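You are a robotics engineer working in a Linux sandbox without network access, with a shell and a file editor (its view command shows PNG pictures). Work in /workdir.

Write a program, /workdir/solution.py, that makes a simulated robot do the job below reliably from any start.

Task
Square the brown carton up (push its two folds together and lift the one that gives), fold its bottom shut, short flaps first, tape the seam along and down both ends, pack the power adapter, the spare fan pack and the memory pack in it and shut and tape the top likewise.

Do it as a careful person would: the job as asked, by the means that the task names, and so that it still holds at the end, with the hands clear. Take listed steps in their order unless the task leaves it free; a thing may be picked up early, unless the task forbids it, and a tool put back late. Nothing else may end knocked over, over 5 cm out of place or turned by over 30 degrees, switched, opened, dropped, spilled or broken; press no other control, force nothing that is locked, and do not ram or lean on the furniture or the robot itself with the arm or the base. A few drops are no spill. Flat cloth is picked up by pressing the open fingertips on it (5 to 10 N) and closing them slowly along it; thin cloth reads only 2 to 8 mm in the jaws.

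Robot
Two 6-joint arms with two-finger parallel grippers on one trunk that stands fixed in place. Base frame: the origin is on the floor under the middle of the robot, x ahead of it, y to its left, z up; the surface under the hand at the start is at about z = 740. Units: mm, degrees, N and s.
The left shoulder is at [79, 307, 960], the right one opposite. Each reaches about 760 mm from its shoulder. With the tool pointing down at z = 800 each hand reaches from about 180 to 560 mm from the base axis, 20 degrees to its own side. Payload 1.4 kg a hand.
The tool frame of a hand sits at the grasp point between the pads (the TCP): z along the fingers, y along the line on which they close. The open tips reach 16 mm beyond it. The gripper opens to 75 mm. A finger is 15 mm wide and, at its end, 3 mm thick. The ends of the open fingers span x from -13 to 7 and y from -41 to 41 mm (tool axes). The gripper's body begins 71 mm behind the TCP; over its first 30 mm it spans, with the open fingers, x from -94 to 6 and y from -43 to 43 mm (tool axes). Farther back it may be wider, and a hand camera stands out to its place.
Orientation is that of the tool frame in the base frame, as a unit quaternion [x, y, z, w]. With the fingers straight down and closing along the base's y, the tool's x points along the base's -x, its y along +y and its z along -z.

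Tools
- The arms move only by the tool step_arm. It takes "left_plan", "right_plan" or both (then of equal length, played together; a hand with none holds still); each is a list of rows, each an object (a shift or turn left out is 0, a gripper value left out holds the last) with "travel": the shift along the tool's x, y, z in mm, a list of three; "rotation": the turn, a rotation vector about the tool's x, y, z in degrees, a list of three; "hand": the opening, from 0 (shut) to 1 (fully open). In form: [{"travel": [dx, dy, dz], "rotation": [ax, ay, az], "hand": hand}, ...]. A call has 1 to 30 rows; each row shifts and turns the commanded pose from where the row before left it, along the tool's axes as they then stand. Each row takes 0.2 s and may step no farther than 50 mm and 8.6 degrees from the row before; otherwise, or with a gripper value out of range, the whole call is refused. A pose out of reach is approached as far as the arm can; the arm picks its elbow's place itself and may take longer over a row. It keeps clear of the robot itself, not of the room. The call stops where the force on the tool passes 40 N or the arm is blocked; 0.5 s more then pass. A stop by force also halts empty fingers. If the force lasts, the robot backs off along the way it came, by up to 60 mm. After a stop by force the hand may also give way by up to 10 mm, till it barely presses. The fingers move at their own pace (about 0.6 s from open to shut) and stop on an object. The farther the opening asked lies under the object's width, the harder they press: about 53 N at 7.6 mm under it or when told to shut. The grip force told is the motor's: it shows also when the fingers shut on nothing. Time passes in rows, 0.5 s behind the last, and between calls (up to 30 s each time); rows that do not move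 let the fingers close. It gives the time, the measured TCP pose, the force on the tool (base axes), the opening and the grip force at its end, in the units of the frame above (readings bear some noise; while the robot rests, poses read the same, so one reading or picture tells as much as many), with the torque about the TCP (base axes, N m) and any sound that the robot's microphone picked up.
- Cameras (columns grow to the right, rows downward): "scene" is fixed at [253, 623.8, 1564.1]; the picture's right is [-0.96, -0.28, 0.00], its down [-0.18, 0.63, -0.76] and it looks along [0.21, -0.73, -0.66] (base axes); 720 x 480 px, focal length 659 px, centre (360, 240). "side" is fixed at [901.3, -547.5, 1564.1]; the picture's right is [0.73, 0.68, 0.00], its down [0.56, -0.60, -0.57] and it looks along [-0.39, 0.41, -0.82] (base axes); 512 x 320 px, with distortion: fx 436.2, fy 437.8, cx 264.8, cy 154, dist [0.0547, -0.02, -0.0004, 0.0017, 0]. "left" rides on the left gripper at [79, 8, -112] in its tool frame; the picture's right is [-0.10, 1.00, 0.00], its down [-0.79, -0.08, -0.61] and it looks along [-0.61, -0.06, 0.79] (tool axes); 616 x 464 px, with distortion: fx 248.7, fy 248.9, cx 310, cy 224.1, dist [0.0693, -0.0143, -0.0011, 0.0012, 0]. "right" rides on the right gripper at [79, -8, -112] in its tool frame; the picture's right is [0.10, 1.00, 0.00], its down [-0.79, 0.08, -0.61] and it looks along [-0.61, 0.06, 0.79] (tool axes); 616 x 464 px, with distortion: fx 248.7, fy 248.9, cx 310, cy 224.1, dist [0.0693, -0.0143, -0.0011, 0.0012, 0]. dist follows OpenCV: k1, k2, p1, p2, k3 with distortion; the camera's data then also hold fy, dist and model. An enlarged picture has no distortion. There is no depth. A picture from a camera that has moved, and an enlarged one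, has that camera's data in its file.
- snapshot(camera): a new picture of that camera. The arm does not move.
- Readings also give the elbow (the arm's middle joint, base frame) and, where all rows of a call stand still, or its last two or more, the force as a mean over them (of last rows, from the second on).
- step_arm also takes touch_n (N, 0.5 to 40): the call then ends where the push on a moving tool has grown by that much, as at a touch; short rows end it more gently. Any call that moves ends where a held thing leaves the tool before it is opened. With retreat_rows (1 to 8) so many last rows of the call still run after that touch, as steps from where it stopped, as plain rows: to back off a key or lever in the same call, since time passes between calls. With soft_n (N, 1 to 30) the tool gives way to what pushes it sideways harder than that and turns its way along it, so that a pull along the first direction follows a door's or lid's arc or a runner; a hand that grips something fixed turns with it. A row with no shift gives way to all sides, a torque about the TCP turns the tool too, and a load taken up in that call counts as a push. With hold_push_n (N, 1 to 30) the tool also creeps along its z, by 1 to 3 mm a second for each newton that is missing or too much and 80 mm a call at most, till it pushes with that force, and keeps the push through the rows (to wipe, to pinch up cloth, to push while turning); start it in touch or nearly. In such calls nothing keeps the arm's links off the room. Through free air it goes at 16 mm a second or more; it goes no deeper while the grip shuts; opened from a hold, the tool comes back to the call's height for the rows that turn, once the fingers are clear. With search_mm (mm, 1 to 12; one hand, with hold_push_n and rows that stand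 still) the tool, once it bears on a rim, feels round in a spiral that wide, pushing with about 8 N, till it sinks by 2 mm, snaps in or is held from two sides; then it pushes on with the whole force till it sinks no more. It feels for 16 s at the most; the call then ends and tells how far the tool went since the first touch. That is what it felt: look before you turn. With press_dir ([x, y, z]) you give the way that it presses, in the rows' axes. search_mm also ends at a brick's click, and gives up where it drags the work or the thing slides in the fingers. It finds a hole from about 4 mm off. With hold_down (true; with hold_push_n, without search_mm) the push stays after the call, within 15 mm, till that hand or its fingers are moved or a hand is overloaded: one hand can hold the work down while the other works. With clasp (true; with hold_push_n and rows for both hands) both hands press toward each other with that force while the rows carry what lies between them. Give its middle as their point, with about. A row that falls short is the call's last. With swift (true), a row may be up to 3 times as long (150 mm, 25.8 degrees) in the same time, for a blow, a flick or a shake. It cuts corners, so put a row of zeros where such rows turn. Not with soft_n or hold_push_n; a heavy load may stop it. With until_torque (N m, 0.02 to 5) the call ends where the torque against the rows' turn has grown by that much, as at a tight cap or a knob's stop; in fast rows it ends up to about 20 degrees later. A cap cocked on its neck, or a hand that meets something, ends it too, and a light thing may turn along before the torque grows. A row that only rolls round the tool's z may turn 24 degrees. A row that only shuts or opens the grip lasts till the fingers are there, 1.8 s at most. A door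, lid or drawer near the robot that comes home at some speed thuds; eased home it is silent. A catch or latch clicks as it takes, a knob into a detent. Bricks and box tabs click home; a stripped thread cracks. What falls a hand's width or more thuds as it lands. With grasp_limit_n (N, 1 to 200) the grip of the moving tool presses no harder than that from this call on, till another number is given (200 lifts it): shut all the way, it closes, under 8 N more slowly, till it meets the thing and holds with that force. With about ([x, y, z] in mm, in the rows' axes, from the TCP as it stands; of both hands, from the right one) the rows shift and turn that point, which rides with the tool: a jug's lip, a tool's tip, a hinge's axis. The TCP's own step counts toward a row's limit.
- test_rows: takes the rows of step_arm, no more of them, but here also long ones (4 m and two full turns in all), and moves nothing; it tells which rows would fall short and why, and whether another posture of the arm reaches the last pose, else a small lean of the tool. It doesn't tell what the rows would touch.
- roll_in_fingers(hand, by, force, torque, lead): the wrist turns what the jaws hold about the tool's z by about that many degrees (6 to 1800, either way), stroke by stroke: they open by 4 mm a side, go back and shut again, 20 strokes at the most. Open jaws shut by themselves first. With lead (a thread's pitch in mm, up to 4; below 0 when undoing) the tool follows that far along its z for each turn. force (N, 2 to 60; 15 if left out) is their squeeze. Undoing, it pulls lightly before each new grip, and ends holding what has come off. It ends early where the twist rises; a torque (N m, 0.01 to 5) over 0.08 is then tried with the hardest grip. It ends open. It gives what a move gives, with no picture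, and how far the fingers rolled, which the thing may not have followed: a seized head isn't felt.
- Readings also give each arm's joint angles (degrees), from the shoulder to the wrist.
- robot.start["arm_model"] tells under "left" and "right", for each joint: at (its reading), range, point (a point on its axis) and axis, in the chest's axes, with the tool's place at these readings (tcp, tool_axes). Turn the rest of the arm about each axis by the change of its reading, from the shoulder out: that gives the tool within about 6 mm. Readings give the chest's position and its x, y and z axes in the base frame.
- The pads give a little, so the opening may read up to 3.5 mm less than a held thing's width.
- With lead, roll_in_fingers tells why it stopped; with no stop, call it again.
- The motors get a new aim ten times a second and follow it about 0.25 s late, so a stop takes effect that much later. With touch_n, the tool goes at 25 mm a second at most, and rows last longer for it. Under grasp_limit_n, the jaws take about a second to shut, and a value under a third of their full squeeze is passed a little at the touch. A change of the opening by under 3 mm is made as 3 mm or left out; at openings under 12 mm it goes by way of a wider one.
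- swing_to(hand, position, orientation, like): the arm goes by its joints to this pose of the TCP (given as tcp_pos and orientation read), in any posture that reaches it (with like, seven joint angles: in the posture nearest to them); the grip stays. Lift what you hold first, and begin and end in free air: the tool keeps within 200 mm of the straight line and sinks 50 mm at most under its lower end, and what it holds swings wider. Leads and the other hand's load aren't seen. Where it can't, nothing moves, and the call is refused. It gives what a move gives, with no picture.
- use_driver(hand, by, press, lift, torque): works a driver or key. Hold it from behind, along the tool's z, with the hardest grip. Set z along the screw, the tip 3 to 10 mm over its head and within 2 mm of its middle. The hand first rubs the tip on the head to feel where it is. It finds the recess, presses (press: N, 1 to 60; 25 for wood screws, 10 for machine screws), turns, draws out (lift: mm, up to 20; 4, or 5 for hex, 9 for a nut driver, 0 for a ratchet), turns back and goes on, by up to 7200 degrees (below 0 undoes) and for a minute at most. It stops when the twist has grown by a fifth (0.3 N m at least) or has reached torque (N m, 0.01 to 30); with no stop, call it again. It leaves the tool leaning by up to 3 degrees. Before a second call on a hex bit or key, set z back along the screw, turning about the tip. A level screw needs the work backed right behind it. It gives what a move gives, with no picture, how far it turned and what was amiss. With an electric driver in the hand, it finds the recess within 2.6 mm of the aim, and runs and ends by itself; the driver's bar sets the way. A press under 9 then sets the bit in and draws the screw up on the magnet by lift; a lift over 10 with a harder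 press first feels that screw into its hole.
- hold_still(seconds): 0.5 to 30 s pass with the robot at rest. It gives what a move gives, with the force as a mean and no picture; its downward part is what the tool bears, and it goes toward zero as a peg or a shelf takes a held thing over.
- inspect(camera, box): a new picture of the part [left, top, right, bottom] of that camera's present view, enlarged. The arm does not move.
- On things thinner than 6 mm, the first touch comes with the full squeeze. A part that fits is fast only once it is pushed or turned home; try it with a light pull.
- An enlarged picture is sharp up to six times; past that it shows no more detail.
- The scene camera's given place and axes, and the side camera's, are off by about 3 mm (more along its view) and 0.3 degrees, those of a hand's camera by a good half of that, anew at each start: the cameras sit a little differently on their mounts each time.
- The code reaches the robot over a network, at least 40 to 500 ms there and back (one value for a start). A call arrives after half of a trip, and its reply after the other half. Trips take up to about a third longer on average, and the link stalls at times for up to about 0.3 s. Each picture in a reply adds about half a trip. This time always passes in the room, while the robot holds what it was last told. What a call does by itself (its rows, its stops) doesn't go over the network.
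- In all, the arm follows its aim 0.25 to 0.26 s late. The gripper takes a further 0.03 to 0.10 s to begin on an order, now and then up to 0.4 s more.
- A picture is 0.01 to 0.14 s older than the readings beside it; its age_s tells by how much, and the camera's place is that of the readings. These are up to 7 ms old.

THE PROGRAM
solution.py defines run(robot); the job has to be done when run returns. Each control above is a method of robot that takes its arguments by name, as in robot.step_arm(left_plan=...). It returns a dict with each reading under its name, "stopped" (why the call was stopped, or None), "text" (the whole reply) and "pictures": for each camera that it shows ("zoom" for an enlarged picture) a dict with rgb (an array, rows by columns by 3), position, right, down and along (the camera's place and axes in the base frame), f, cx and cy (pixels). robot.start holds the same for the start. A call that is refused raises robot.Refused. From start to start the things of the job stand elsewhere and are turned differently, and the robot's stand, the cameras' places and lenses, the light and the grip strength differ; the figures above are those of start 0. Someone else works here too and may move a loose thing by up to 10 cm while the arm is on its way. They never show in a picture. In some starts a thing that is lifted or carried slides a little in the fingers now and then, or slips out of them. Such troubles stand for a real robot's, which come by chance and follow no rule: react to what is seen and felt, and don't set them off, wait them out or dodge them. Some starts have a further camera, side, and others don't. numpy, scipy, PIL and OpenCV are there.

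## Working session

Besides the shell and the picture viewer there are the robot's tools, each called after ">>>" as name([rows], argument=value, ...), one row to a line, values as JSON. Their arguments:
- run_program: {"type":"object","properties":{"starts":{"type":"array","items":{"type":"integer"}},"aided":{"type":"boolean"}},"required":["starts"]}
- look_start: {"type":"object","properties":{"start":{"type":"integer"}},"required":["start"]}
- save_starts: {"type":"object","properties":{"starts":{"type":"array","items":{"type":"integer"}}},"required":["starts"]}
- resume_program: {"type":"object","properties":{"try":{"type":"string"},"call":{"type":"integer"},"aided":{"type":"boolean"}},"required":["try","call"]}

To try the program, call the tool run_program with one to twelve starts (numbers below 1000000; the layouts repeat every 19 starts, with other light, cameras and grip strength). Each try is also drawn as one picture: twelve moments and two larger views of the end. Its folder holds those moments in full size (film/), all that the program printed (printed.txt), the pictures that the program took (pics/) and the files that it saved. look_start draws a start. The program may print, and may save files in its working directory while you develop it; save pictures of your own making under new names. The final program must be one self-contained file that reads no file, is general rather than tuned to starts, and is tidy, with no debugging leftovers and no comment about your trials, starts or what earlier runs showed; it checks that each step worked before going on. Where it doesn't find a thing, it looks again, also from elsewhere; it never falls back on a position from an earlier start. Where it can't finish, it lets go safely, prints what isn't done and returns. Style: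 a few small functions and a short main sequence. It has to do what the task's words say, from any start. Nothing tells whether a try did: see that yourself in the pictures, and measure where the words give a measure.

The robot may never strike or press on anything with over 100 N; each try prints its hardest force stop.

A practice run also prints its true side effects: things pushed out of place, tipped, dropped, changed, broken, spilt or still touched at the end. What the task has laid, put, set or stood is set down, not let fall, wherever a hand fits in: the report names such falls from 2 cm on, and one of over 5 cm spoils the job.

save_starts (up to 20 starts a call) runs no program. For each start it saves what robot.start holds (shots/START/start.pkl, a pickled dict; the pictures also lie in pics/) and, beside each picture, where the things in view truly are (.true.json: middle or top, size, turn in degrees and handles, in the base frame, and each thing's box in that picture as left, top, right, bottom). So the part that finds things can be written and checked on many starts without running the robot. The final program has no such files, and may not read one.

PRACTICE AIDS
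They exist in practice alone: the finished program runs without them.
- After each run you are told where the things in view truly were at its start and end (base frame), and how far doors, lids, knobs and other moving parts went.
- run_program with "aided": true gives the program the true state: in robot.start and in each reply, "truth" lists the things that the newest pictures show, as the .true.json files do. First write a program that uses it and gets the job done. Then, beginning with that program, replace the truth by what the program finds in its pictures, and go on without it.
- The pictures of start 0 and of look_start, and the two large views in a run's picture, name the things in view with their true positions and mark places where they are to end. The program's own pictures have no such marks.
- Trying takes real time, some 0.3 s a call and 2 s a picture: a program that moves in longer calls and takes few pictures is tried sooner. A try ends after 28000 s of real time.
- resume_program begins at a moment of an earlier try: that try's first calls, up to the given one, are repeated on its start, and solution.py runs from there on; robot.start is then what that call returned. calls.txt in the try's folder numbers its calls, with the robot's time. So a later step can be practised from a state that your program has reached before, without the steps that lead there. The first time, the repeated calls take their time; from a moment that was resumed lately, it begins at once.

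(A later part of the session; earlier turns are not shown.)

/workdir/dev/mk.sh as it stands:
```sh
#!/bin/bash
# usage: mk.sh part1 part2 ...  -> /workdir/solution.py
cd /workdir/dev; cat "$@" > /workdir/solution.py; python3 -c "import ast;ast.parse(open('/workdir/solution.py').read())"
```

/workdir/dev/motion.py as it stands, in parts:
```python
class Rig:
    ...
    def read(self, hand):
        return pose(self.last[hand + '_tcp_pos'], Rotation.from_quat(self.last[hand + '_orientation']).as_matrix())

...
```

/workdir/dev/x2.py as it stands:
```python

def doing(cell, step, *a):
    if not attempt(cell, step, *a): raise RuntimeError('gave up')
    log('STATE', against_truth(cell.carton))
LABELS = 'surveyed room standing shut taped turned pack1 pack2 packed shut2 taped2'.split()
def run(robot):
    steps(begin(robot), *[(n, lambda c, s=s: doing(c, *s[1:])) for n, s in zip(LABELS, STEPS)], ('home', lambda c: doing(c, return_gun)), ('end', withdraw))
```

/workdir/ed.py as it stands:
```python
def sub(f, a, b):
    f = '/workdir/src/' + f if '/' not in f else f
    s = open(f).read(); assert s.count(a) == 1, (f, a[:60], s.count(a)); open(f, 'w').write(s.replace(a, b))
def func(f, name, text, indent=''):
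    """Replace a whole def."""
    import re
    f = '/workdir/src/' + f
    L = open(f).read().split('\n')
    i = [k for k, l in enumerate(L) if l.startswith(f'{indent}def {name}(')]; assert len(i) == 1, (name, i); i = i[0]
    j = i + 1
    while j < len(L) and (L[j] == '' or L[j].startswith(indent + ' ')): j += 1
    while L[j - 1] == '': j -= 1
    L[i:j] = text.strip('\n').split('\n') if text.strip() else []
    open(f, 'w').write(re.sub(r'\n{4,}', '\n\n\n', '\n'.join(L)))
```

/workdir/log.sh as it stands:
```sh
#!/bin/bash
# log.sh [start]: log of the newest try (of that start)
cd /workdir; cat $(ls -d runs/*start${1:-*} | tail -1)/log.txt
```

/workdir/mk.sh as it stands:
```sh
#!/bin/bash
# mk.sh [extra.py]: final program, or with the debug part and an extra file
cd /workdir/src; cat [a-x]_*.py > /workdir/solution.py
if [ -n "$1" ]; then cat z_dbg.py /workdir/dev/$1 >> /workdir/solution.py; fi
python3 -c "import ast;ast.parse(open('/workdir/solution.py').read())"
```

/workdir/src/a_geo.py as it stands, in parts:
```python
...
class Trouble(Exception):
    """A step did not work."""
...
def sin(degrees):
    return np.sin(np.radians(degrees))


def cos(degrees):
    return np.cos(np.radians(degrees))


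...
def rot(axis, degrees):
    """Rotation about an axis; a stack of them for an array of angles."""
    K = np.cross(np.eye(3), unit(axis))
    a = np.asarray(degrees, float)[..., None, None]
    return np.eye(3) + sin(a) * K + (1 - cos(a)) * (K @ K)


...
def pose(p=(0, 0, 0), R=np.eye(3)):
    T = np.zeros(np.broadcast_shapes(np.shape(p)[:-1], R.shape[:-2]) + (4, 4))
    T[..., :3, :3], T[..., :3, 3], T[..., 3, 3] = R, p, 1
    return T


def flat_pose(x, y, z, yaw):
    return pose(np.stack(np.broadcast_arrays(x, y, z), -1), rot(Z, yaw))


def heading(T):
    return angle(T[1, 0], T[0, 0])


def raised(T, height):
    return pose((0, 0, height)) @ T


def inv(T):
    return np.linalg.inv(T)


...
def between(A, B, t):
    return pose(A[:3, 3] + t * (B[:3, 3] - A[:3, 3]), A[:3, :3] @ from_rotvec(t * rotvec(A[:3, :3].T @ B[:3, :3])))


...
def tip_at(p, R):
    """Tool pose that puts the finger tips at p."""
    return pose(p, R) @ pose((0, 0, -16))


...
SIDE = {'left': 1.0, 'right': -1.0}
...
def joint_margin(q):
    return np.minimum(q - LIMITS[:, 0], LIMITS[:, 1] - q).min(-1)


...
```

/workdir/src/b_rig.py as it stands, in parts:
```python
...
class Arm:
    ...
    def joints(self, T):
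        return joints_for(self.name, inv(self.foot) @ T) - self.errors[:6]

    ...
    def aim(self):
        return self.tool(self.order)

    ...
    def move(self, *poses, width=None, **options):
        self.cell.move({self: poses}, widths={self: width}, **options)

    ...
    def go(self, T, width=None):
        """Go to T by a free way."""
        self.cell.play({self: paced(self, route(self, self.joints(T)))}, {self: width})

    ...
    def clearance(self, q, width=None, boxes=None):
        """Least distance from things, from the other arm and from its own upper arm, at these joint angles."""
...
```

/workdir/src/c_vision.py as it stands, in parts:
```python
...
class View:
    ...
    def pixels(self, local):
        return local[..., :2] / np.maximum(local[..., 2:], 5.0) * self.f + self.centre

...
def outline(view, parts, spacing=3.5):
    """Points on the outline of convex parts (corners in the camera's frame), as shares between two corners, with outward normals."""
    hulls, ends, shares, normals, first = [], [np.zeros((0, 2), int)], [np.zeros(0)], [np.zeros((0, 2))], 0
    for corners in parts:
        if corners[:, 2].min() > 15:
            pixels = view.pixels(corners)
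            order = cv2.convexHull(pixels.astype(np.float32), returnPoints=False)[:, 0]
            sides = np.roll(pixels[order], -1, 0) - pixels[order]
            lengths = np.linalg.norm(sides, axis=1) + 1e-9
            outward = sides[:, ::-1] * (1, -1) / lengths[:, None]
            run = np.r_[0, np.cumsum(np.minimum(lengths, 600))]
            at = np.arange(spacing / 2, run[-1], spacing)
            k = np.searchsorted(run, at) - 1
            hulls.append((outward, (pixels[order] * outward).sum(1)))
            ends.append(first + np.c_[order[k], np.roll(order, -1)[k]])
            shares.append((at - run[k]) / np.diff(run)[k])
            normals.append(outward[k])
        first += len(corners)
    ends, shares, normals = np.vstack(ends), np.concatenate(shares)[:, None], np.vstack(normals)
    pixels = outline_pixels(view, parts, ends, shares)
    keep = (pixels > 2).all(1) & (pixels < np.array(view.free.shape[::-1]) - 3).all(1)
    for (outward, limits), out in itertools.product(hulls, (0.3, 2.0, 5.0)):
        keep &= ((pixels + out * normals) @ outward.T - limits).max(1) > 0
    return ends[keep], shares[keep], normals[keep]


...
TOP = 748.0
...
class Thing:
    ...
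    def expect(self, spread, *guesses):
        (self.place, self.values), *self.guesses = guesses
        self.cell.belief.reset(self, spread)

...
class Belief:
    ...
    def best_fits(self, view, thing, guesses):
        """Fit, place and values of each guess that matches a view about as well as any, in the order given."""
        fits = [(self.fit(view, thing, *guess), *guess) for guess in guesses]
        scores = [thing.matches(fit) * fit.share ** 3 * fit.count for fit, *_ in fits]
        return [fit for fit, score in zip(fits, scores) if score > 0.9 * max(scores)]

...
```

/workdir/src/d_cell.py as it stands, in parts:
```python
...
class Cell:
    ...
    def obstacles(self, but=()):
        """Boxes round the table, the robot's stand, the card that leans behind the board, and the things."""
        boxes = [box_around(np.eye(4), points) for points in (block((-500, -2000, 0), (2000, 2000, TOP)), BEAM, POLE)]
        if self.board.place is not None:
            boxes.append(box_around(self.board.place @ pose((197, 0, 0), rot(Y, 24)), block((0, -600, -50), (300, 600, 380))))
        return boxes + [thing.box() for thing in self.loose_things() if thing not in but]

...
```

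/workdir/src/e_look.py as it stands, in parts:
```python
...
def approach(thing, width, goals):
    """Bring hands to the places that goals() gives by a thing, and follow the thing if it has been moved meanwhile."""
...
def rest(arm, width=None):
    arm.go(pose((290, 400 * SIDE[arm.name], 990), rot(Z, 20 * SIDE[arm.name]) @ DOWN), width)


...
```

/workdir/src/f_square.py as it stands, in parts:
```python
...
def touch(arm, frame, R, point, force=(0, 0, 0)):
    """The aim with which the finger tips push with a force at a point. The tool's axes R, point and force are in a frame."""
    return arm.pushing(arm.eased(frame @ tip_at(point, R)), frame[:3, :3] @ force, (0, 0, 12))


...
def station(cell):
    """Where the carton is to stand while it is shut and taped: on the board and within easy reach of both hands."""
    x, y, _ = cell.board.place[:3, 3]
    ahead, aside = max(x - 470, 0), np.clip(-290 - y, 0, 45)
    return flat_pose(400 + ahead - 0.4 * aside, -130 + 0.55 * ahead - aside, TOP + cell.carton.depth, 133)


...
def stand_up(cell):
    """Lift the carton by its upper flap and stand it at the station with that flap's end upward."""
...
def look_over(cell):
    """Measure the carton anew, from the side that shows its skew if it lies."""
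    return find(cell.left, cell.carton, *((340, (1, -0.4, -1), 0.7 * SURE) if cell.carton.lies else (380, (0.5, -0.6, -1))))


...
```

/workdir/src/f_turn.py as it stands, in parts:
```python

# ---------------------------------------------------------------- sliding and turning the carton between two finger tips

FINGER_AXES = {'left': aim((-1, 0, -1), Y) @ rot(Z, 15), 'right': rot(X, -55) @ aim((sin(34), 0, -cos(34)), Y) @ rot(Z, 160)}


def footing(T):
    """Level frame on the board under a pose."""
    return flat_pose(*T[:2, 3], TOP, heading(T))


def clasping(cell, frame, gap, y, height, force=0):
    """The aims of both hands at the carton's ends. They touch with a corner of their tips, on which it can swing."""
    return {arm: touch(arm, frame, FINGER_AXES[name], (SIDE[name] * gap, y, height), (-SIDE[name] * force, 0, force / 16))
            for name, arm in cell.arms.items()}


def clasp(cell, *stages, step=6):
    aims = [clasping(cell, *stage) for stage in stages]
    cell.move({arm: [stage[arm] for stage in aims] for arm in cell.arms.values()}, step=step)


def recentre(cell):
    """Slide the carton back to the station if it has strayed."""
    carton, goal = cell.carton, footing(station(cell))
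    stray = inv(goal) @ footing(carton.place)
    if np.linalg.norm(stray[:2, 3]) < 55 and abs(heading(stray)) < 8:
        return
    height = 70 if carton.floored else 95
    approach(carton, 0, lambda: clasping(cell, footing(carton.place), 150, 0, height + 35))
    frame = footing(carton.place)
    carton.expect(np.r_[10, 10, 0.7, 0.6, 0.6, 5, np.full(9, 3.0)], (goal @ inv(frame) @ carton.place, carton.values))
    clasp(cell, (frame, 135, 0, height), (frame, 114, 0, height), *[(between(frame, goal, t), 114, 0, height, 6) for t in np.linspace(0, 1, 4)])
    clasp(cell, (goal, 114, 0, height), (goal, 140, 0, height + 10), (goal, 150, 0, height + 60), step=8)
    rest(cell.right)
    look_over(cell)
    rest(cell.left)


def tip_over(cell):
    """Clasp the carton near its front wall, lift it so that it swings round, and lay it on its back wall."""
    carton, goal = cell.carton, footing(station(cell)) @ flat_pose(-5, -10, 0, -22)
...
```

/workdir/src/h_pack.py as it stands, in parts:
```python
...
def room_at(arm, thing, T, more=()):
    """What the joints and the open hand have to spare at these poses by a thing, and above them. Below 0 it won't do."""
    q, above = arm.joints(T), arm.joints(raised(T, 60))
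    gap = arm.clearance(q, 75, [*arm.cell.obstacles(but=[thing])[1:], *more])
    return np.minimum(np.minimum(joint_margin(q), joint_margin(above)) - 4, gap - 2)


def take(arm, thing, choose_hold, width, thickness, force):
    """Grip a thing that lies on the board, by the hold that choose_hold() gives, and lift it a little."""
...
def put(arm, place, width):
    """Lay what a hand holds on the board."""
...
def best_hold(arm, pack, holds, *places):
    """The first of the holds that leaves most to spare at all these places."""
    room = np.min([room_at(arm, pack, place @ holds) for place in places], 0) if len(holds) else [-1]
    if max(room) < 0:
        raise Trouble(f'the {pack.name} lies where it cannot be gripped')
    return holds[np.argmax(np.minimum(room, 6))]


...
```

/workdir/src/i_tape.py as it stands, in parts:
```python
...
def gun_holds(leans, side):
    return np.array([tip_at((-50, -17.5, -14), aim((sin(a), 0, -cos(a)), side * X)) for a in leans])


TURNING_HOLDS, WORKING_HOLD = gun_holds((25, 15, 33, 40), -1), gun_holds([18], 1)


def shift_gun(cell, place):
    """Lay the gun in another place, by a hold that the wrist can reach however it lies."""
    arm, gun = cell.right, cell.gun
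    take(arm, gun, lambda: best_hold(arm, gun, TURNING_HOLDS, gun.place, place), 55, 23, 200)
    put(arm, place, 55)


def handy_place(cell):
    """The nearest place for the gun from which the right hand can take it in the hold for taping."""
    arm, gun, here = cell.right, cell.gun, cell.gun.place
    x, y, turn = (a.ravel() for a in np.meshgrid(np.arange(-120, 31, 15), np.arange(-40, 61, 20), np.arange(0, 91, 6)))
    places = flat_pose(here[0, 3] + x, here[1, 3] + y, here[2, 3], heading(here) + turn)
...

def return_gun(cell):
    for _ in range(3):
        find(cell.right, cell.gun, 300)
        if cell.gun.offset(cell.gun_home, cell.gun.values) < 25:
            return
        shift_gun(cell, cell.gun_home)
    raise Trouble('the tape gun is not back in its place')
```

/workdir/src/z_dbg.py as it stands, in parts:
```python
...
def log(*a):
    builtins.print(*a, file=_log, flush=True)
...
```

```bash
cd /workdir && python3 - <<'E'
exec(open('ed.py').read())
sub('c_vision.py', "hulls.append((outward, (pixels[order] * outward).sum(1)))", "hulls.append((outward, (pixels[order] * outward).sum(1), first + len(corners)))")
sub('c_vision.py', """    for (outward, limits), out in itertools.product(hulls, (0.3, 2.0, 5.0)):
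        keep &= ((pixels + out * normals) @ outward.T - limits).max(1) > 0
""", """    for (outward, limits, last), out in itertools.product(hulls, (0.3, 2.0, 5.0)):
        keep &= ((pixels + out * normals) @ outward.T - limits).max(1) > 0.6 * (ends[:, 0] >= last)
""")
sub('c_vision.py', "score > 0.9 * max(scores)", "score > 0.85 * max(scores)")
open('src/f_turn.py','w').write('''

# ---------------------------------------------------------------- sliding and turning the carton between two finger tips

FINGER_AXES = {'left': aim((-1, 0, -1), Y) @ rot(Z, 15), 'right': rot(X, -55) @ aim((sin(34), 0, -cos(34)), Y) @ rot(Z, 160)}


def footing(T):
    """Level frame on the board under a pose."""
    return flat_pose(*T[:2, 3], TOP, heading(T))


def finger_axes(arm, way):
    """The lean of a finger, round the line between both tips, that leaves its arm most room along a way."""
    R = rot(X, (0, 10, -10, 20, -20, 30, 40)) @ FINGER_AXES[arm.name]
    q = arm.joints(np.array([T @ tip_at(SIDE[arm.name] * gap * X, R) for T in way for gap in (114, 145)]))
    gaps = arm.clearance(q, 0, arm.cell.obstacles(but=[arm.cell.carton])).min(0)
    return R[(np.minimum(joint_margin(q).min(0), 12) + 2 * np.minimum(gaps, 20)).argmax()]


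def clasp(cell, way, outcome):
    """Clasp the carton's ends between the corners of two finger tips, on which it can swing, and move it.

    way() gives the poses for the point midway between the tips; outcome() the carton's place and values to expect."""
    carton, axes = cell.carton, {arm: finger_axes(arm, way()) for arm in cell.arms.values()}

    def tips(*stages):
        return {arm: [touch(arm, T, R, SIDE[arm.name] * gap * X, (-SIDE[arm.name] * force, 0, force / 16)) for T, gap, force in stages]
                for arm, R in axes.items()}
    approach(carton, 0, lambda: {arm: T for arm, (T,) in tips((raised(way()[0], 25), 148, 0)).items()})
    first, *_, last = poses = way()
    carton.expect(np.r_[10, 15, 0.7, 0.6, 0.6, 5, 2, np.full(8, 4.0)], outcome(), (carton.place, carton.values))
    cell.move(tips((first, 135, 0), (first, 114, 0), *[(T, 114, 8) for T in poses]), step=6)
    cell.move(tips((raised(last, 2), 114, 0), (raised(last, 10), 140, 0), (raised(last, 60), 148, 0)), step=8)
    rest(cell.right)


def recentre(cell):
    """Slide the carton back to the station if it has strayed."""
    carton, goal = cell.carton, footing(station(cell))
    stray = inv(goal) @ footing(carton.place)
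    if np.linalg.norm(stray[:2, 3]) > 55 or abs(heading(stray)) > 8:
        clasp(cell, lambda: [raised(between(footing(carton.place), goal, t), 78 if carton.floored else 98) for t in np.linspace(0, 1, 4)],
              lambda: (station(cell), carton.values))
        look_over(cell)
        rest(cell.left)


def tip_over(cell):
    """Lift the carton near its front wall, so that it swings round, and lay it on its back wall."""
    carton, goal = cell.carton, footing(station(cell)) @ flat_pose(-5, -10, 0, -22)

    def way():
        lift = [footing(carton.place) @ pose((0, y, height)) for y, height in ((55, 103), (55, 118), (48, 135), (35, 155), (20, 180))]
        return lift + [raised(goal, height) for height in (175, 131)]
    clasp(cell, way, lambda: (goal @ pose((0, -18, 78.5), rot(X, -90)), np.r_[-carton.values[0], carton.values[[5, 6, 8, 7, 1, 2, 4, 3]]]))


def turn_over(cell):
    carton = cell.carton
    for _ in range(5):
        look_over(cell)
        if carton.lies:
            stand_up(cell)
        elif carton.floored:
            return
        else:
            tip_over(cell)
    raise Trouble('the carton does not turn over')
''')
E
python3 dev/t17.py 076 42 99 >/dev/null; python3 dev/replay.py 076 42 46 99 | cut -c1-200 | sed 's/np.float64//g'; cat dev/t12.py | head -12
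```

```text
s042 carton [((0.98), 216), ((0.98), 217)] 1.0 err 1,2,0,0 T 0,95,0,1,-2 E 0,92,-1,1,-2
s046 carton [((0.96), 220), ((0.96), 220)] 0.9 err 1,2,-1,0 T 0,98,0,1,-1 E 0,92,-2,1,-2
s099 carton [((0.96), 199), ((0.97), 215), ((0.97), 215), ((0.96), 200)] 1.0 err 1,2,-2,0 T 0,105,0,1,-1 E -1,92,0,2,-1
exec(open('/workdir/dev/replay.py').read().split("if __name__")[0])
import re
ims=[]
for run in sys.argv[1:]:
    L=open(glob.glob(f'/workdir/runs/{run}/log.txt')[0]).read().split('\n')
    for k,l in enumerate(L):
        if l.startswith('TAPE'):
            n=int(re.match(r'see(\d+)',[m for m in L[:k] if m.startswith('see') and ' carton ' in m][-1])[1])
            c,v,t,r=replay(f'/workdir/runs/{run}/s{n:03d}.pkl',False); end=SIDE[v.eye.name]
            spots = np.array([(end * x, 0, 47.5) for x in range(0, 101, 20)] + [(end * 113.5, 0, z) for z in (36, 24, 12, 0, -12)])
            px=np.array([v.project(apply(t.place, spots + y * Y)) for y in (-36,-13,13,36)])
            lg=np.log(sample(v.rgb,px)+8); o=lg[...,0]-lg[...,2]; ok=sample(v.inside,px).min(0)>0.99
```

```bash
cd /workdir && python3 - <<'E'
exec(open('ed.py').read())
func('i_tape.py', 'shift_gun', '''
def shift_gun(cell, place):
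    """Lay the gun in another place, or as far toward it as the wrist can turn it at one go."""
    arm, gun = cell.right, cell.gun
    for share in (1, 0.7, 0.4):
        goal = between(gun.place, place, share)
        if np.minimum(room_at(arm, gun, gun.place @ TURNING_HOLDS), room_at(arm, gun, goal @ TURNING_HOLDS)).max() > 2:
            break
    take(arm, gun, lambda: best_hold(arm, gun, TURNING_HOLDS, gun.place, goal), 55, 23, 200)
    put(arm, goal, 55)
''')
sub('i_tape.py', "TURNING_HOLDS, WORKING_HOLD = gun_holds((25, 15, 33, 40), -1), gun_holds([18], 1)",
  "WORKING_HOLD = gun_holds([18], 1)\nTURNING_HOLDS = np.vstack([gun_holds((25, 15, 33, 40), -1), gun_holds((18, 5, 30), 1)])")
sub('i_tape.py', "def return_gun(cell):\n    for _ in range(3):", "def return_gun(cell):\n    for _ in range(4):")
E
./mk.sh x2.py; time OMP_NUM_THREADS=1 python3 dev/t14.py 0 2 6 9 11 14
```

```text
0 OK 3239 fpm 
2 OK 3072 fp push_foldL[32,0,0] stand_upL[12,3,99] lay_tapeR[21,0,99]
6 OK 3302 fpm lay_tapeR[17,-16,99]
9 OK 3246 fpm fold_shorR[11,64,-23] crease_leR[11,49,-24] fold_longR[13,51,-19] lay_tapeR[31,2,99] tip_overR[11,69,-20]
11 OK 3149 fp lay_tapeR[21,0,99]
14 OK 3200 fpm crease_leR[11,50,-20]
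real	0m39.578s
user	1m15.138s
sys	0m0.770s
```

```bash
cd /workdir && cat > rep.sh <<'E'
#!/bin/bash
# rep.sh [run]: short report of all tries of a run
cd /workdir; r=${1:-$(ls runs | tail -1 | cut -d_ -f1)}
for d in runs/${r}_start*; do echo "== ${d#runs/} $(grep CHECKPOINT $d/log.txt | tail -1) | $(grep STATE $d/log.txt | tail -1)"
grep -E "TROUBLE|MOVED|Error|CHECKPOINT" $d/log.txt | awk '/CHECKPOINT/{c=$2;next}{print "   after " c ": " $0}' | cut -c1-190 | uniq -c | head -${N:-5}; done
E
chmod +x rep.sh
```

```text
(no output)
```

>>> run_program(starts=[10,11,13,14,16,5], aided=true)

```text
start 10: the program ran to its end; ended at 1183 s after 554 calls; force stops 0; side effects: none; picture: runs/077_start10/film.png
truly, at the start (base frame, mm): brown carton middle [430.0, -205.0, 750.0], turned -90.0 degrees; power adapter middle [500.0, -30.0, 763.0], turned -175.0 degrees; brown carton inside top [390.0, -205.0, 826.0], turned -90.0 degrees; spare fan pack middle [318.0, -42.0, 761.0], turned -43.0 degrees; memory pack middle [596.0, 96.0, 758.0], turned -84.0 degrees; brown carton back bottom flap middle [346.0, -355.0, 759.0], turned to 0.0 degrees (shut 90.0, open 0.0); brown carton front bottom flap middle [346.0, -205.0, 750.0], turned to 0.0 degrees (shut 90.0, open 0.0); brown carton left bottom flap middle [350.0, -170.0, 756.0], turned to 0.0 degrees (shut 90.0, open 0.0); brown carton right bottom flap middle [350.0, -390.0, 752.0], turned to -0.0 degrees (shut 90.0, open 0.0); brown carton back wall middle [430.0, -355.0, 759.0], turned to 178.0 degrees (shut 90.0, open 0.0); brown carton left wall middle [430.0, -170.0, 756.0], turned to 2.0 degrees (shut 90.0, open 0.0); brown carton right wall middle [430.0, -390.0, 752.0],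 turned to 2.0 degrees (shut 90.0, open 0.0); grey work board middle [460.0, -280.0, 744.0], turned -90.0 degrees; brown carton back top flap middle [514.0, -355.0, 759.0], turned to 0.0 degrees (shut 90.0, open 0.0); brown carton front top flap middle [514.0, -205.0, 750.0], turned to 0.0 degrees (shut 90.0, open 0.0); brown carton left top flap middle [510.0, -170.0, 756.0], turned to 0.0 degrees (shut 90.0, open 0.0)
truly, at the end (base frame, mm): brown carton middle [352.0, -181.0, 869.0], turned -46.0 degrees; power adapter middle [487.0, 59.0, 763.0], turned -174.0 degrees; brown carton inside top [407.0, -128.0, 909.0], turned -46.0 degrees; spare fan pack middle [316.0, 50.0, 761.0], turned -13.0 degrees; memory pack middle [583.0, 99.0, 758.0], turned -102.0 degrees; brown carton front bottom flap middle [379.0, -155.0, 915.0], turned to 90.3 degrees (shut 90.0, open 0.0); brown carton right bottom flap middle [458.0, -181.0, 911.0], turned to 90.0 degrees (shut 90.0, open 0.0); brown carton right wall middle [485.0, -209.0, 869.0], turned to 89.7 degrees (shut 90.0, open 0.0); brown carton front top flap middle [352.0, -181.0, 786.0], turned to 0.3 degrees (shut 90.0, open 0.0); grey work board middle [461.0, -281.0, 744.0], turned -90.0 degrees; brown carton back bottom flap middle [435.0, -102.0, 915.0], turned to 90.3 degrees (shut 90.0, open 0.0); brown carton right top flap middle [485.0, -209.0, 790.0], turned to -0.0 degrees (shut 90.0, open 0.0); brown carton left bottom flap middle [356.0, -75.0, 910.0], turned to 92.6 degrees (shut 90.0, open 0.0); brown carton left wall middle [330.0, -48.0, 869.0], turned to 89.7 degrees (shut 90.0, open 0.0); brown carton back wall middle [463.0, -75.0, 869.0], turned to 90.3 degrees (shut 90.0, open 0.0); brown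 carton left top flap middle [330.0, -48.0, 790.0], turned to 0.0 degrees (shut 90.0, open 0.0)
truly, parts that move: brown carton back bottom flap turns from 90 (shut) to 0 (open) degrees: 0 at the start, -12.9 to 90.3 on the way, 90.3 at the end; brown carton front bottom flap turns from 90 (shut) to 0 (open) degrees: 0 at the start, -2.7 to 90.5 on the way, 90.3 at the end; brown carton left bottom flap turns from 90 (shut) to 0 (open) degrees: 0 at the start, 0 to 170.5 on the way, 92.6 at the end; brown carton right bottom flap turns from 90 (shut) to 0 (open) degrees: -0 at the start, -0 to 100 on the way, 90 at the end; brown carton back wall turns from 90 (shut) to 0 (open) degrees: 178 at the start, 45 to 178 on the way, 90.3 at the end; brown carton left wall turns from 90 (shut) to 0 (open) degrees: 2 at the start, 2 to 135 on the way, 89.7 at the end; brown carton right wall turns from 90 (shut) to 0 (open) degrees: 2 at the start, 2 to 135 on the way, 89.7 at the end; brown carton back top flap turns from 90 (shut) to 0 (open) degrees: 0 at the start, 0 to 2.3 on the way, 0.7 at the end
Trouble: the tape gun slipped out of the right hand.
Trouble: the tape gun is not found.
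Trouble: the tape gun is not found.
Trouble: the tape gun is not found.
Trouble: the tape gun is not found.

start 11: the program ran to its end; ended at 1055 s after 447 calls; force stops 0; side effects: none; picture: runs/077_start11/film.png
truly, at the start (base frame, mm): brown carton middle [426.0, -93.0, 750.0], turned -99.0 degrees; power adapter middle [552.0, 82.0, 763.0], turned -87.0 degrees; brown carton inside top [387.0, -87.0, 826.0], turned -99.0 degrees; spare fan pack middle [316.0, 104.0, 761.0], turned 111.0 degrees; memory pack middle [534.0, 178.0, 758.0], turned -30.0 degrees; brown carton front bottom flap middle [343.0, -80.0, 750.0], turned to 0.0 degrees (shut 90.0, open 0.0); brown carton back bottom flap middle [319.0, -228.0, 759.0], turned to 0.0 degrees (shut 90.0, open 0.0); brown carton left bottom flap middle [353.0, -46.0, 756.0], turned to 0.0 degrees (shut 90.0, open 0.0); brown carton right bottom flap middle [317.0, -263.0, 752.0], turned to -0.0 degrees (shut 90.0, open 0.0); brown carton back wall middle [402.0, -241.0, 759.0], turned to 178.0 degrees (shut 90.0, open 0.0); brown carton left wall middle [432.0, -58.0, 756.0], turned to 2.0 degrees (shut 90.0, open 0.0); brown carton right wall middle [396.0, -276.0, 752.0], turned to 2.0 degrees (shut 90.0, open 0.0); grey work board middle [460.0, -180.0, 744.0], turned -90.0 degrees; brown carton front top flap middle [509.0, -106.0, 750.0], turned to 0.0 degrees (shut 90.0, open 0.0); brown carton back top flap middle [485.0, -254.0, 759.0], turned to 0.0 degrees (shut 90.0, open 0.0); brown carton left top flap middle [510.0, -71.0, 756.0], turned to 0.0 degrees (shut 90.0, open 0.0)
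truly, at the end (base frame, mm): brown carton middle [457.0, -73.0, 795.0], turned -47.0 degrees; power adapter middle [401.0, -180.0, 770.0], turned -137.0 degrees; brown carton inside top [401.0, -125.0, 756.0], turned -47.0 degrees; spare fan pack middle [338.0, 128.0, 761.0], turned 111.0 degrees; memory pack middle [534.0, 178.0, 758.0], turned -30.0 degrees; brown carton back top flap middle [346.0, -178.0, 879.0], turned to 0.8 degrees (shut 90.0, open 0.0); brown carton right top flap middle [477.0, -208.0, 875.0], turned to 0.1 degrees (shut 90.0, open 0.0); red tape gun middle [462.0, -492.0, 777.0], turned 54.0 degrees; brown carton back wall middle [345.0, -178.0, 795.0], turned to 90.6 degrees (shut 90.0, open 0.0); brown carton right wall middle [477.0, -208.0, 795.0], turned to 89.4 degrees (shut 90.0, open 0.0); brown carton back bottom flap middle [373.0, -153.0, 750.0], turned to 90.2 degrees (shut 90.0, open 0.0); brown carton right bottom flap middle [451.0, -180.0, 754.0], turned to 89.9 degrees (shut 90.0, open 0.0); grey work board middle [460.0, -180.0, 744.0], turned -90.0 degrees; brown carton left top flap middle [325.0, -44.0, 875.0], turned to 0.0 degrees (shut 90.0, open 0.0); brown carton front top flap middle [458.0, -73.0, 879.0], turned to -1.3 degrees (shut 90.0, open 0.0); brown carton left wall middle [325.0, -44.0, 795.0], turned to 89.4 degrees (shut 90.0, open 0.0)
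truly, parts that move: brown carton front bottom flap turns from 90 (shut) to 0 (open) degrees: 0 at the start, -5.7 to 90.4 on the way, 90.2 at the end; brown carton back bottom flap turns from 90 (shut) to 0 (open) degrees: 0 at the start, -21.4 to 90.3 on the way, 90.2 at the end; brown carton left bottom flap turns from 90 (shut) to 0 (open) degrees: 0 at the start, 0 to 171.9 on the way, 89.9 at the end; brown carton right bottom flap turns from 90 (shut) to 0 (open) degrees: -0 at the start, -0 to 97.9 on the way, 89.9 at the end; brown carton back wall turns from 90 (shut) to 0 (open) degrees: 178 at the start, 45 to 178 on the way, 90.6 at the end; brown carton left wall turns from 90 (shut) to 0 (open) degrees: 2 at the start, 2 to 135 on the way, 89.4 at the end; brown carton right wall turns from 90 (shut) to 0 (open) degrees: 2 at the start, 2 to 135 on the way, 89.4 at the end; brown carton front top flap turns from 90 (shut) to 0 (open) degrees: 0 at the start, -7.3 to 5.8 on the way, -1.3 at the end
Trouble: the power adapter is not found.
Trouble: the power adapter is not found.
Trouble: the power adapter is not found.
Trouble: the power adapter is not found.
Trouble: the power adapter is not found.

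start 13: the program ran to its end; ended at 617 s after 297 calls; force stops 0; side effects: none; picture: runs/077_start13/film.png
truly, at the start (base frame, mm): brown carton middle [468.0, -108.0, 750.0], turned -90.0 degrees; power adapter middle [545.0, 80.0, 763.0], turned 82.0 degrees; brown carton inside top [428.0, -108.0, 826.0], turned -90.0 degrees; spare fan pack middle [398.0, 91.0, 761.0], turned -164.0 degrees; memory pack middle [461.0, 189.0, 758.0], turned 108.0 degrees; brown carton front bottom flap middle [384.0, -108.0, 750.0], turned to 0.0 degrees (shut 90.0, open 0.0); brown carton left bottom flap middle [388.0, -73.0, 756.0], turned to 0.0 degrees (shut 90.0, open 0.0); brown carton back bottom flap middle [383.0, -258.0, 759.0], turned to 0.0 degrees (shut 90.0, open 0.0); brown carton left wall middle [468.0, -73.0, 756.0], turned to 2.0 degrees (shut 90.0, open 0.0); brown carton right bottom flap middle [387.0, -293.0, 752.0], turned to -0.0 degrees (shut 90.0, open 0.0); brown carton back wall middle [467.0, -258.0, 759.0], turned to 178.0 degrees (shut 90.0, open 0.0); grey work board middle [497.0, -183.0, 744.0], turned -90.0 degrees; brown carton right wall middle [467.0, -293.0, 752.0], turned to 2.0 degrees (shut 90.0, open 0.0); brown carton left top flap middle [548.0, -73.0, 756.0], turned to 0.0 degrees (shut 90.0, open 0.0); brown carton front top flap middle [551.0, -108.0, 750.0], turned to 0.0 degrees (shut 90.0, open 0.0); brown carton back top flap middle [551.0, -258.0, 759.0], turned to 0.0 degrees (shut 90.0, open 0.0)
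truly, at the end (base frame, mm): brown carton middle [372.0, -159.0, 869.0], turned -47.0 degrees; power adapter middle [545.0, 80.0, 763.0], turned 83.0 degrees; brown carton inside top [428.0, -106.0, 909.0], turned -47.0 degrees; spare fan pack middle [348.0, 126.0, 761.0], turned -179.0 degrees; memory pack middle [472.0, 200.0, 758.0], turned 92.0 degrees; brown carton front bottom flap middle [394.0, -138.0, 939.0], turned to 51.9 degrees (shut 90.0, open 0.0); brown carton right bottom flap middle [478.0, -160.0, 913.0], turned to 87.4 degrees (shut 90.0, open 0.0); brown carton right wall middle [504.0, -188.0, 869.0], turned to 90.3 degrees (shut 90.0, open 0.0); brown carton front top flap middle [373.0, -158.0, 786.0], turned to 1.5 degrees (shut 90.0, open 0.0); brown carton right top flap middle [504.0, -188.0, 790.0], turned to -0.0 degrees (shut 90.0, open 0.0); brown carton left bottom flap middle [378.0, -52.0, 908.0], turned to 94.7 degrees (shut 90.0, open 0.0); brown carton back bottom flap middle [463.0, -73.0, 940.0], turned to 49.6 degrees (shut 90.0, open 0.0); red tape gun middle [629.0, -451.0, 797.0], turned 97.0 degrees; grey work board middle [498.0, -183.0, 744.0], turned -90.0 degrees; brown carton left wall middle [352.0, -24.0, 869.0], turned to 90.3 degrees (shut 90.0, open 0.0); brown carton back wall middle [484.0, -53.0, 869.0], turned to 89.7 degrees (shut 90.0, open 0.0)
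truly, parts that move: brown carton front bottom flap turns from 90 (shut) to 0 (open) degrees: 0 at the start, -2.2 to 90.7 on the way, 51.9 at the end; brown carton left bottom flap turns from 90 (shut) to 0 (open) degrees: 0 at the start, 0 to 172 on the way, 94.7 at the end; brown carton back bottom flap turns from 90 (shut) to 0 (open) degrees: 0 at the start, -12.6 to 90.3 on the way, 49.6 at the end; brown carton left wall turns from 90 (shut) to 0 (open) degrees: 2 at the start, 2 to 135 on the way, 90.3 at the end; brown carton right bottom flap turns from 90 (shut) to 0 (open) degrees: -0 at the start, -0 to 98.4 on the way, 87.4 at the end; brown carton back wall turns from 90 (shut) to 0 (open) degrees: 178 at the start, 45 to 178 on the way, 89.7 at the end; brown carton right wall turns from 90 (shut) to 0 (open) degrees: 2 at the start, 2 to 135 on the way, 90.3 at the end; brown carton left top flap turns from 90 (shut) to 0 (open) degrees: 0 at the start, 0 to 2.6 on the way, 1.3 at the end
Trouble: the tape gun slipped out of the right hand.
Trouble: the tape gun is not found.
Trouble: the tape gun is not found.
Trouble: the tape gun is not found.
Trouble: the tape gun is not found.

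start 14: the program ran to its end; ended at 1193 s after 488 calls; force stops 0; side effects: none; picture: runs/077_start14/film.png
truly, at the start (base frame, mm): brown carton middle [480.0, -155.0, 750.0], turned -90.0 degrees; power adapter middle [550.0, 10.0, 763.0], turned 119.0 degrees; brown carton inside top [440.0, -155.0, 826.0], turned -90.0 degrees; spare fan pack middle [359.0, 22.0, 761.0], turned 127.0 degrees; memory pack middle [514.0, 159.0, 758.0], turned -58.0 degrees; brown carton front bottom flap middle [396.0, -155.0, 750.0], turned to 0.0 degrees (shut 90.0, open 0.0); brown carton left bottom flap middle [400.0, -120.0, 756.0], turned to 0.0 degrees (shut 90.0, open 0.0); brown carton back bottom flap middle [396.0, -305.0, 759.0], turned to 0.0 degrees (shut 90.0, open 0.0); brown carton left wall middle [480.0, -120.0, 756.0], turned to 2.0 degrees (shut 90.0, open 0.0); brown carton right bottom flap middle [400.0, -340.0, 752.0], turned to -0.0 degrees (shut 90.0, open 0.0); brown carton back wall middle [480.0, -305.0, 759.0], turned to 178.0 degrees (shut 90.0, open 0.0); grey work board middle [510.0, -230.0, 744.0], turned -90.0 degrees; brown carton right wall middle [480.0, -340.0, 752.0], turned to 2.0 degrees (shut 90.0, open 0.0); brown carton left top flap middle [560.0, -120.0, 756.0], turned to 0.0 degrees (shut 90.0, open 0.0); brown carton front top flap middle [564.0, -155.0, 750.0], turned to 0.0 degrees (shut 90.0, open 0.0); brown carton back top flap middle [564.0, -305.0, 759.0], turned to 0.0 degrees (shut 90.0, open 0.0)
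truly, at the end (base frame, mm): brown carton middle [500.0, -54.0, 795.0], turned -47.0 degrees; power adapter middle [440.0, -165.0, 770.0], turned 42.0 degrees; brown carton inside top [444.0, -106.0, 756.0], turned -47.0 degrees; spare fan pack middle [506.0, -124.0, 768.0], turned 42.0 degrees; brown carton back wall middle [388.0, -159.0, 795.0], turned to 90.5 degrees (shut 90.0, open 0.0); brown carton back top flap middle [416.0, -134.0, 841.0], turned to 90.2 degrees (shut 90.0, open 0.0); brown carton right top flap middle [494.0, -161.0, 837.0], turned to 89.9 degrees (shut 90.0, open 0.0); red tape gun middle [507.0, -546.0, 777.0], turned 5.0 degrees; brown carton right wall middle [520.0, -189.0, 795.0], turned to 89.5 degrees (shut 90.0, open 0.0); grey work board middle [511.0, -231.0, 744.0], turned -90.0 degrees; brown carton back bottom flap middle [416.0, -134.0, 750.0], turned to 90.0 degrees (shut 90.0, open 0.0); brown carton right bottom flap middle [494.0, -161.0, 753.0], turned to 89.7 degrees (shut 90.0, open 0.0); brown carton left top flap middle [394.0, -53.0, 834.0], turned to 94.8 degrees (shut 90.0, open 0.0); brown carton front top flap middle [472.0, -80.0, 841.0], turned to 90.3 degrees (shut 90.0, open 0.0); brown carton left wall middle [368.0, -25.0, 795.0], turned to 89.5 degrees (shut 90.0, open 0.0); brown carton left bottom flap middle [394.0, -53.0, 755.0], turned to 91.6 degrees (shut 90.0, open 0.0)
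truly, parts that move: brown carton front bottom flap turns from 90 (shut) to 0 (open) degrees: 0 at the start, 0 to 90.6 on the way, 90 at the end; brown carton left bottom flap turns from 90 (shut) to 0 (open) degrees: 0 at the start, 0 to 172 on the way, 91.6 at the end; brown carton back bottom flap turns from 90 (shut) to 0 (open) degrees: 0 at the start, -12.6 to 90.3 on the way, 90 at the end; brown carton left wall turns from 90 (shut) to 0 (open) degrees: 2 at the start, 2 to 135 on the way, 89.5 at the end; brown carton right bottom flap turns from 90 (shut) to 0 (open) degrees: -0 at the start, -0 to 100.8 on the way, 89.7 at the end; brown carton back wall turns from 90 (shut) to 0 (open) degrees: 178 at the start, 45 to 178 on the way, 90.5 at the end; brown carton right wall turns from 90 (shut) to 0 (open) degrees: 2 at the start, 2 to 135 on the way, 89.5 at the end; brown carton left top flap turns from 90 (shut) to 0 (open) degrees: 0 at the start, 0 to 171.2 on the way, 94.8 at the end

start 16: the program ran to its end; ended at 1062 s after 477 calls; force stops 0; side effects: none; picture: runs/077_start16/film.png
truly, at the start (base frame, mm): brown carton middle [529.0, -128.0, 750.0], turned -95.0 degrees; power adapter middle [643.0, 33.0, 763.0], turned -86.0 degrees; brown carton inside top [490.0, -125.0, 826.0], turned -95.0 degrees; spare fan pack middle [667.0, 137.0, 761.0], turned 150.0 degrees; memory pack middle [549.0, 171.0, 758.0], turned -50.0 degrees; brown carton back bottom flap middle [432.0, -270.0, 759.0], turned to 0.0 degrees (shut 90.0, open 0.0); brown carton front bottom flap middle [445.0, -121.0, 750.0], turned to 0.0 degrees (shut 90.0, open 0.0); brown carton right bottom flap middle [432.0, -305.0, 752.0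], turned to -0.0 degrees (shut 90.0, open 0.0); brown carton left bottom flap middle [453.0, -86.0, 756.0], turned to 0.0 degrees (shut 90.0, open 0.0); brown carton back wall middle [515.0, -278.0, 759.0], turned to 178.0 degrees (shut 90.0, open 0.0); brown carton right wall middle [512.0, -313.0, 752.0], turned to 2.0 degrees (shut 90.0, open 0.0); brown carton left wall middle [532.0, -93.0, 756.0], turned to 2.0 degrees (shut 90.0, open 0.0); grey work board middle [554.0, -230.0, 744.0], turned -89.0 degrees; brown carton back top flap middle [599.0, -285.0, 759.0], turned to 0.0 degrees (shut 90.0, open 0.0); brown carton right top flap middle [592.0, -320.0, 752.0], turned to -0.0 degrees (shut 90.0, open 0.0); brown carton front top flap middle [612.0, -136.0, 750.0], turned to 0.0 degrees (shut 90.0, open 0.0)
truly, at the end (base frame, mm): brown carton middle [541.0, -26.0, 795.0], turned -47.0 degrees; power adapter middle [492.0, -140.0, 770.0], turned -136.0 degrees; brown carton inside top [485.0, -78.0, 756.0], turned -47.0 degrees; spare fan pack middle [628.0, 150.0, 761.0], turned 101.0 degrees; memory pack middle [529.0, 153.0, 758.0], turned 7.0 degrees; brown carton back top flap middle [430.0, -131.0, 879.0], turned to 0.8 degrees (shut 90.0, open 0.0); red tape gun middle [527.0, -548.0, 777.0], turned 37.0 degrees; brown carton back wall middle [429.0, -132.0, 795.0], turned to 90.6 degrees (shut 90.0, open 0.0); brown carton right top flap middle [561.0, -160.0, 875.0], turned to -0.0 degrees (shut 90.0, open 0.0); grey work board middle [554.0, -231.0, 744.0], turned -89.0 degrees; brown carton right wall middle [561.0, -161.0, 795.0], turned to 89.4 degrees (shut 90.0, open 0.0); brown carton back bottom flap middle [457.0, -106.0, 750.0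], turned to 90.2 degrees (shut 90.0, open 0.0); brown carton left top flap middle [409.0, 3.0, 875.0], turned to 0.0 degrees (shut 90.0, open 0.0)
truly, parts that move: brown carton back bottom flap turns from 90 (shut) to 0 (open) degrees: 0 at the start, -12.1 to 90.3 on the way, 90.2 at the end; brown carton front bottom flap turns from 90 (shut) to 0 (open) degrees: 0 at the start, -2.7 to 90.5 on the way, 90.2 at the end; brown carton right bottom flap turns from 90 (shut) to 0 (open) degrees: -0 at the start, -0 to 93.7 on the way, 89.9 at the end; brown carton left bottom flap turns from 90 (shut) to 0 (open) degrees: 0 at the start, 0 to 172 on the way, 90.6 at the end; brown carton back wall turns from 90 (shut) to 0 (open) degrees: 178 at the start, 45 to 178 on the way, 90.6 at the end; brown carton right wall turns from 90 (shut) to 0 (open) degrees: 2 at the start, 2 to 135 on the way, 89.4 at the end; brown carton left wall turns from 90 (shut) to 0 (open) degrees: 2 at the start, 2 to 135 on the way, 89.4 at the end; brown carton back top flap turns from 90 (shut) to 0 (open) degrees: 0 at the start, 0 to 3.8 on the way, 0.8 at the end
Trouble: the power adapter is not found.
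Trouble: the power adapter is not found.
Trouble: the power adapter is not found.
Trouble: the power adapter is not found.
Trouble: the power adapter is not found.

start 5: the program ran to its end; ended at 1103 s after 478 calls; force stops 0; side effects: none; picture: runs/077_start5/film.png
truly, at the start (base frame, mm): brown carton middle [468.0, -107.0, 750.0], turned -90.0 degrees; power adapter middle [589.0, 81.0, 763.0], turned -87.0 degrees; brown carton inside top [429.0, -107.0, 826.0], turned -90.0 degrees; spare fan pack middle [471.0, 53.0, 761.0], turned -75.0 degrees; memory pack middle [544.0, 207.0, 758.0], turned 148.0 degrees; brown carton front bottom flap middle [384.0, -107.0, 750.0], turned to 0.0 degrees (shut 90.0, open 0.0); brown carton left bottom flap middle [388.0, -72.0, 756.0], turned to 0.0 degrees (shut 90.0, open 0.0); brown carton back bottom flap middle [385.0, -257.0, 759.0], turned to 0.0 degrees (shut 90.0, open 0.0); brown carton right bottom flap middle [389.0, -292.0, 752.0], turned to -0.0 degrees (shut 90.0, open 0.0); brown carton left wall middle [468.0, -72.0, 756.0], turned to 2.0 degrees (shut 90.0, open 0.0); brown carton back wall middle [469.0, -257.0, 759.0], turned to 178.0 degrees (shut 90.0, open 0.0); grey work board middle [499.0, -182.0, 744.0], turned -90.0 degrees; brown carton right wall middle [469.0, -292.0, 752.0], turned to 2.0 degrees (shut 90.0, open 0.0); brown carton left top flap middle [548.0, -71.0, 756.0], turned to 0.0 degrees (shut 90.0, open 0.0); brown carton front top flap middle [552.0, -107.0, 750.0], turned to 0.0 degrees (shut 90.0, open 0.0); brown carton back top flap middle [553.0, -256.0, 759.0], turned to 0.0 degrees (shut 90.0, open 0.0)
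truly, at the end (base frame, mm): brown carton middle [508.0, -87.0, 795.0], turned -50.0 degrees; power adapter middle [447.0, -202.0, 770.0], turned -145.0 degrees; brown carton inside top [449.0, -136.0, 756.0], turned -50.0 degrees; spare fan pack middle [510.0, -171.0, 768.0], turned -140.0 degrees; memory pack middle [506.0, -170.0, 791.0], turned 40.0 degrees; brown carton back wall middle [390.0, -186.0, 795.0], turned to 90.1 degrees (shut 90.0, open 0.0); brown carton back top flap middle [420.0, -161.0, 841.0], turned to 90.2 degrees (shut 90.0, open 0.0); red tape gun middle [493.0, -492.0, 777.0], turned 5.0 degrees; brown carton right top flap middle [496.0, -193.0, 837.0], turned to 89.9 degrees (shut 90.0, open 0.0); brown carton right wall middle [521.0, -222.0, 795.0], turned to 89.9 degrees (shut 90.0, open 0.0); brown carton back bottom flap middle [420.0, -161.0, 750.0], turned to 90.0 degrees (shut 90.0, open 0.0); brown carton left top flap middle [402.0, -80.0, 833.0], turned to 96.9 degrees (shut 90.0, open 0.0); brown carton front top flap middle [479.0, -111.0, 841.0], turned to 90.3 degrees (shut 90.0, open 0.0); grey work board middle [499.0, -183.0, 744.0], turned -90.0 degrees; brown carton left wall middle [377.0, -51.0, 795.0], turned to 89.9 degrees (shut 90.0, open 0.0); brown carton left bottom flap middle [402.0, -80.0, 753.0], turned to 89.7 degrees (shut 90.0, open 0.0)
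truly, parts that move: brown carton front bottom flap turns from 90 (shut) to 0 (open) degrees: 0 at the start, -3.6 to 90.5 on the way, 90 at the end; brown carton left bottom flap turns from 90 (shut) to 0 (open) degrees: 0 at the start, 0 to 170.9 on the way, 89.7 at the end; brown carton back bottom flap turns from 90 (shut) to 0 (open) degrees: 0 at the start, -12.6 to 90.3 on the way, 90 at the end; brown carton right bottom flap turns from 90 (shut) to 0 (open) degrees: -0 at the start, -0 to 97.3 on the way, 89.7 at the end; brown carton left wall turns from 90 (shut) to 0 (open) degrees: 2 at the start, 2 to 135 on the way, 89.9 at the end; brown carton back wall turns from 90 (shut) to 0 (open) degrees: 178 at the start, 45 to 178 on the way, 90.1 at the end; brown carton right wall turns from 90 (shut) to 0 (open) degrees: 2 at the start, 2 to 135 on the way, 89.9 at the end; brown carton left top flap turns from 90 (shut) to 0 (open) degrees: 0 at the start, 0 to 172 on the way, 96.9 at the end
```

```bash
cd /workdir && N=3 ./rep.sh; for s in 10 13; do echo == $s; ./log.sh $s | grep -B4 -A2 "TROUBLE the tape gun slipped" | cut -c1-140; done; for s in 11 16; do ./log.sh $s | sed -n '/CHECKPOINT turned/,/TROUBLE/p' | grep -E "^see|INSIDE" | sed -n '6,12p' | cut -c1-100; done
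```

```text
== 077_start10 CHECKPOINT shut 202 t 384.6 | STATE err 2,-2,-2,-1 T 0,93,87,52,49 E 0,90,85,52,50
      2    after shut: TROUBLE a move was stopped: out of reach < roll lay_tape tape
      1    after shut: TROUBLE the tape gun slipped out of the right hand < lose_hold roll lay_tape tape
      4    after shut: TROUBLE the tape gun is not found < find take_gun tape doing steps
== 077_start11 CHECKPOINT turned 276 t 625.3 | STATE err 1,-1,0,0 T -1,0,0,1,-1 E 0,-1,2,1,-1
      5    after turned: TROUBLE the power adapter is not found < find pack_in doing steps <module>
      1    after turned:     if not attempt(cell, step, *a): raise RuntimeError('gave up')
      1    after turned: RuntimeError: gave up
== 077_start13 CHECKPOINT shut 149 t 296.4 | STATE err 2,1,-1,0 T 0,95,88,52,50 E -1,90,85,52,49
      1    after shut: TROUBLE the tape gun slipped out of the right hand < lose_hold go approach hold_long_flaps tape
      4    after shut: TROUBLE the tape gun is not found < find take_gun tape doing steps
      1    after shut:     if not attempt(cell, step, *a): raise RuntimeError('gave up')
== 077_start14 CHECKPOINT end 488 t 1192.5 | STATE err 2,-4,-1,-1 T 0,?,?,90,90 E -1,90,90,84,84
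== 077_start16 CHECKPOINT turned 292 t 634.9 | STATE err 1,-3,0,0 T -1,0,0,1,-1 E 0,-1,1,1,0
      2    after turned: TROUBLE the power adapter is not found < find pack_in doing steps <module>
      1    after turned: TROUBLE the power adapter is not found < find approach take stow pack_in doing
      2    after turned: TROUBLE the power adapter is not found < find pack_in doing steps <module>
== 077_start5 CHECKPOINT end 478 t 1102.7 | STATE err 2,-2,0,0 T 0,97,90,90,90 E 0,90,90,86,90
      1    after turned: MOVED power adapter 438,-180,822 -> 434,-191,770 in stay call 292 293
      1    after pack1: MOVED spare fan pack 495,-157,803 -> 495,-157,768 in stay call 312 313
      1    after pack2: MOVED memory pack 500,-167,819 -> 501,-165,791 in stay call 333 334
== 10
[388] r -136,-1,97 F1,1,-5 w22 | 406,-128,869 y134 t0 0,93,90,90,90
[389] r -117,-2,96 F-2,-1,-2 w22 | 406,-128,869 y134 t0 0,93,90,90,90
[390] r -117,19,69 F-1,2,-3 w22 | 407,-128,869 y134 t0 0,93,90,90,90
      [391] stopped in row 11 (right hand): the held thing left the tool; the commanded pose is now the measured one
TROUBLE the tape gun slipped out of the right hand < lose_hold roll lay_tape tape
[391] r -55,0,242 F-1,-1,0 | 407,-128,869 y134 t0 0,93,90,90,90
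PRINT Trouble: the tape gun slipped out of the right hand.
== 13
[173] r -357,259,-103 F1,1,0 w22 | 428,-106,869 y133 t0 0,?,87,52,?
[174] r -357,62,-75 F3,0,-4 w22 | 428,-106,869 y133 t0 0,?,87,52,?
[175] r -354,63,-30 F-2,0,-6 w22 | 428,-106,869 y133 t0 0,?,87,52,?
      [177] stopped in row 30 (right hand): the held thing left the tool; the commanded pose is now the measured one
TROUBLE the tape gun slipped out of the right hand < lose_hold go approach hold_long_flaps tape
PRINT Trouble: the tape gun slipped out of the right hand.
[178] l 86,-4,224 F1,0,-2 w72 | 428,-106,869 y133 t0 0,95,87,52,50
see96 left carton 0.97/159 d2.4 err 0,1,0,0 T -1,0,0,1,-1 E -1,0,1,1,-1
INSIDE power adapter 0.0
see97 left power adapter NO
see98 left power adapter NO
see99 scene power adapter NO
see100 left power adapter NO
see101 left power adapter NO
see105 left power adapter 0.97/94 d1.1 err 0,-1,-1 -0.2
see106 scene power adapter NO
see107 left power adapter 0.70/64 d1.7 err 1,1,-2 0.8
see108 scene carton NO
see109 left carton 0.78/62 d4.4 err 1,-3,0,0 T -1,0,0,1,-1 E 0,-1,1,1,0
see110 left carton 0.99/157 d2.1 err 1,-1,0,0 T -1,0,0,1,-1 E 0,-1,0,1,-1
INSIDE power adapter 0.13
```

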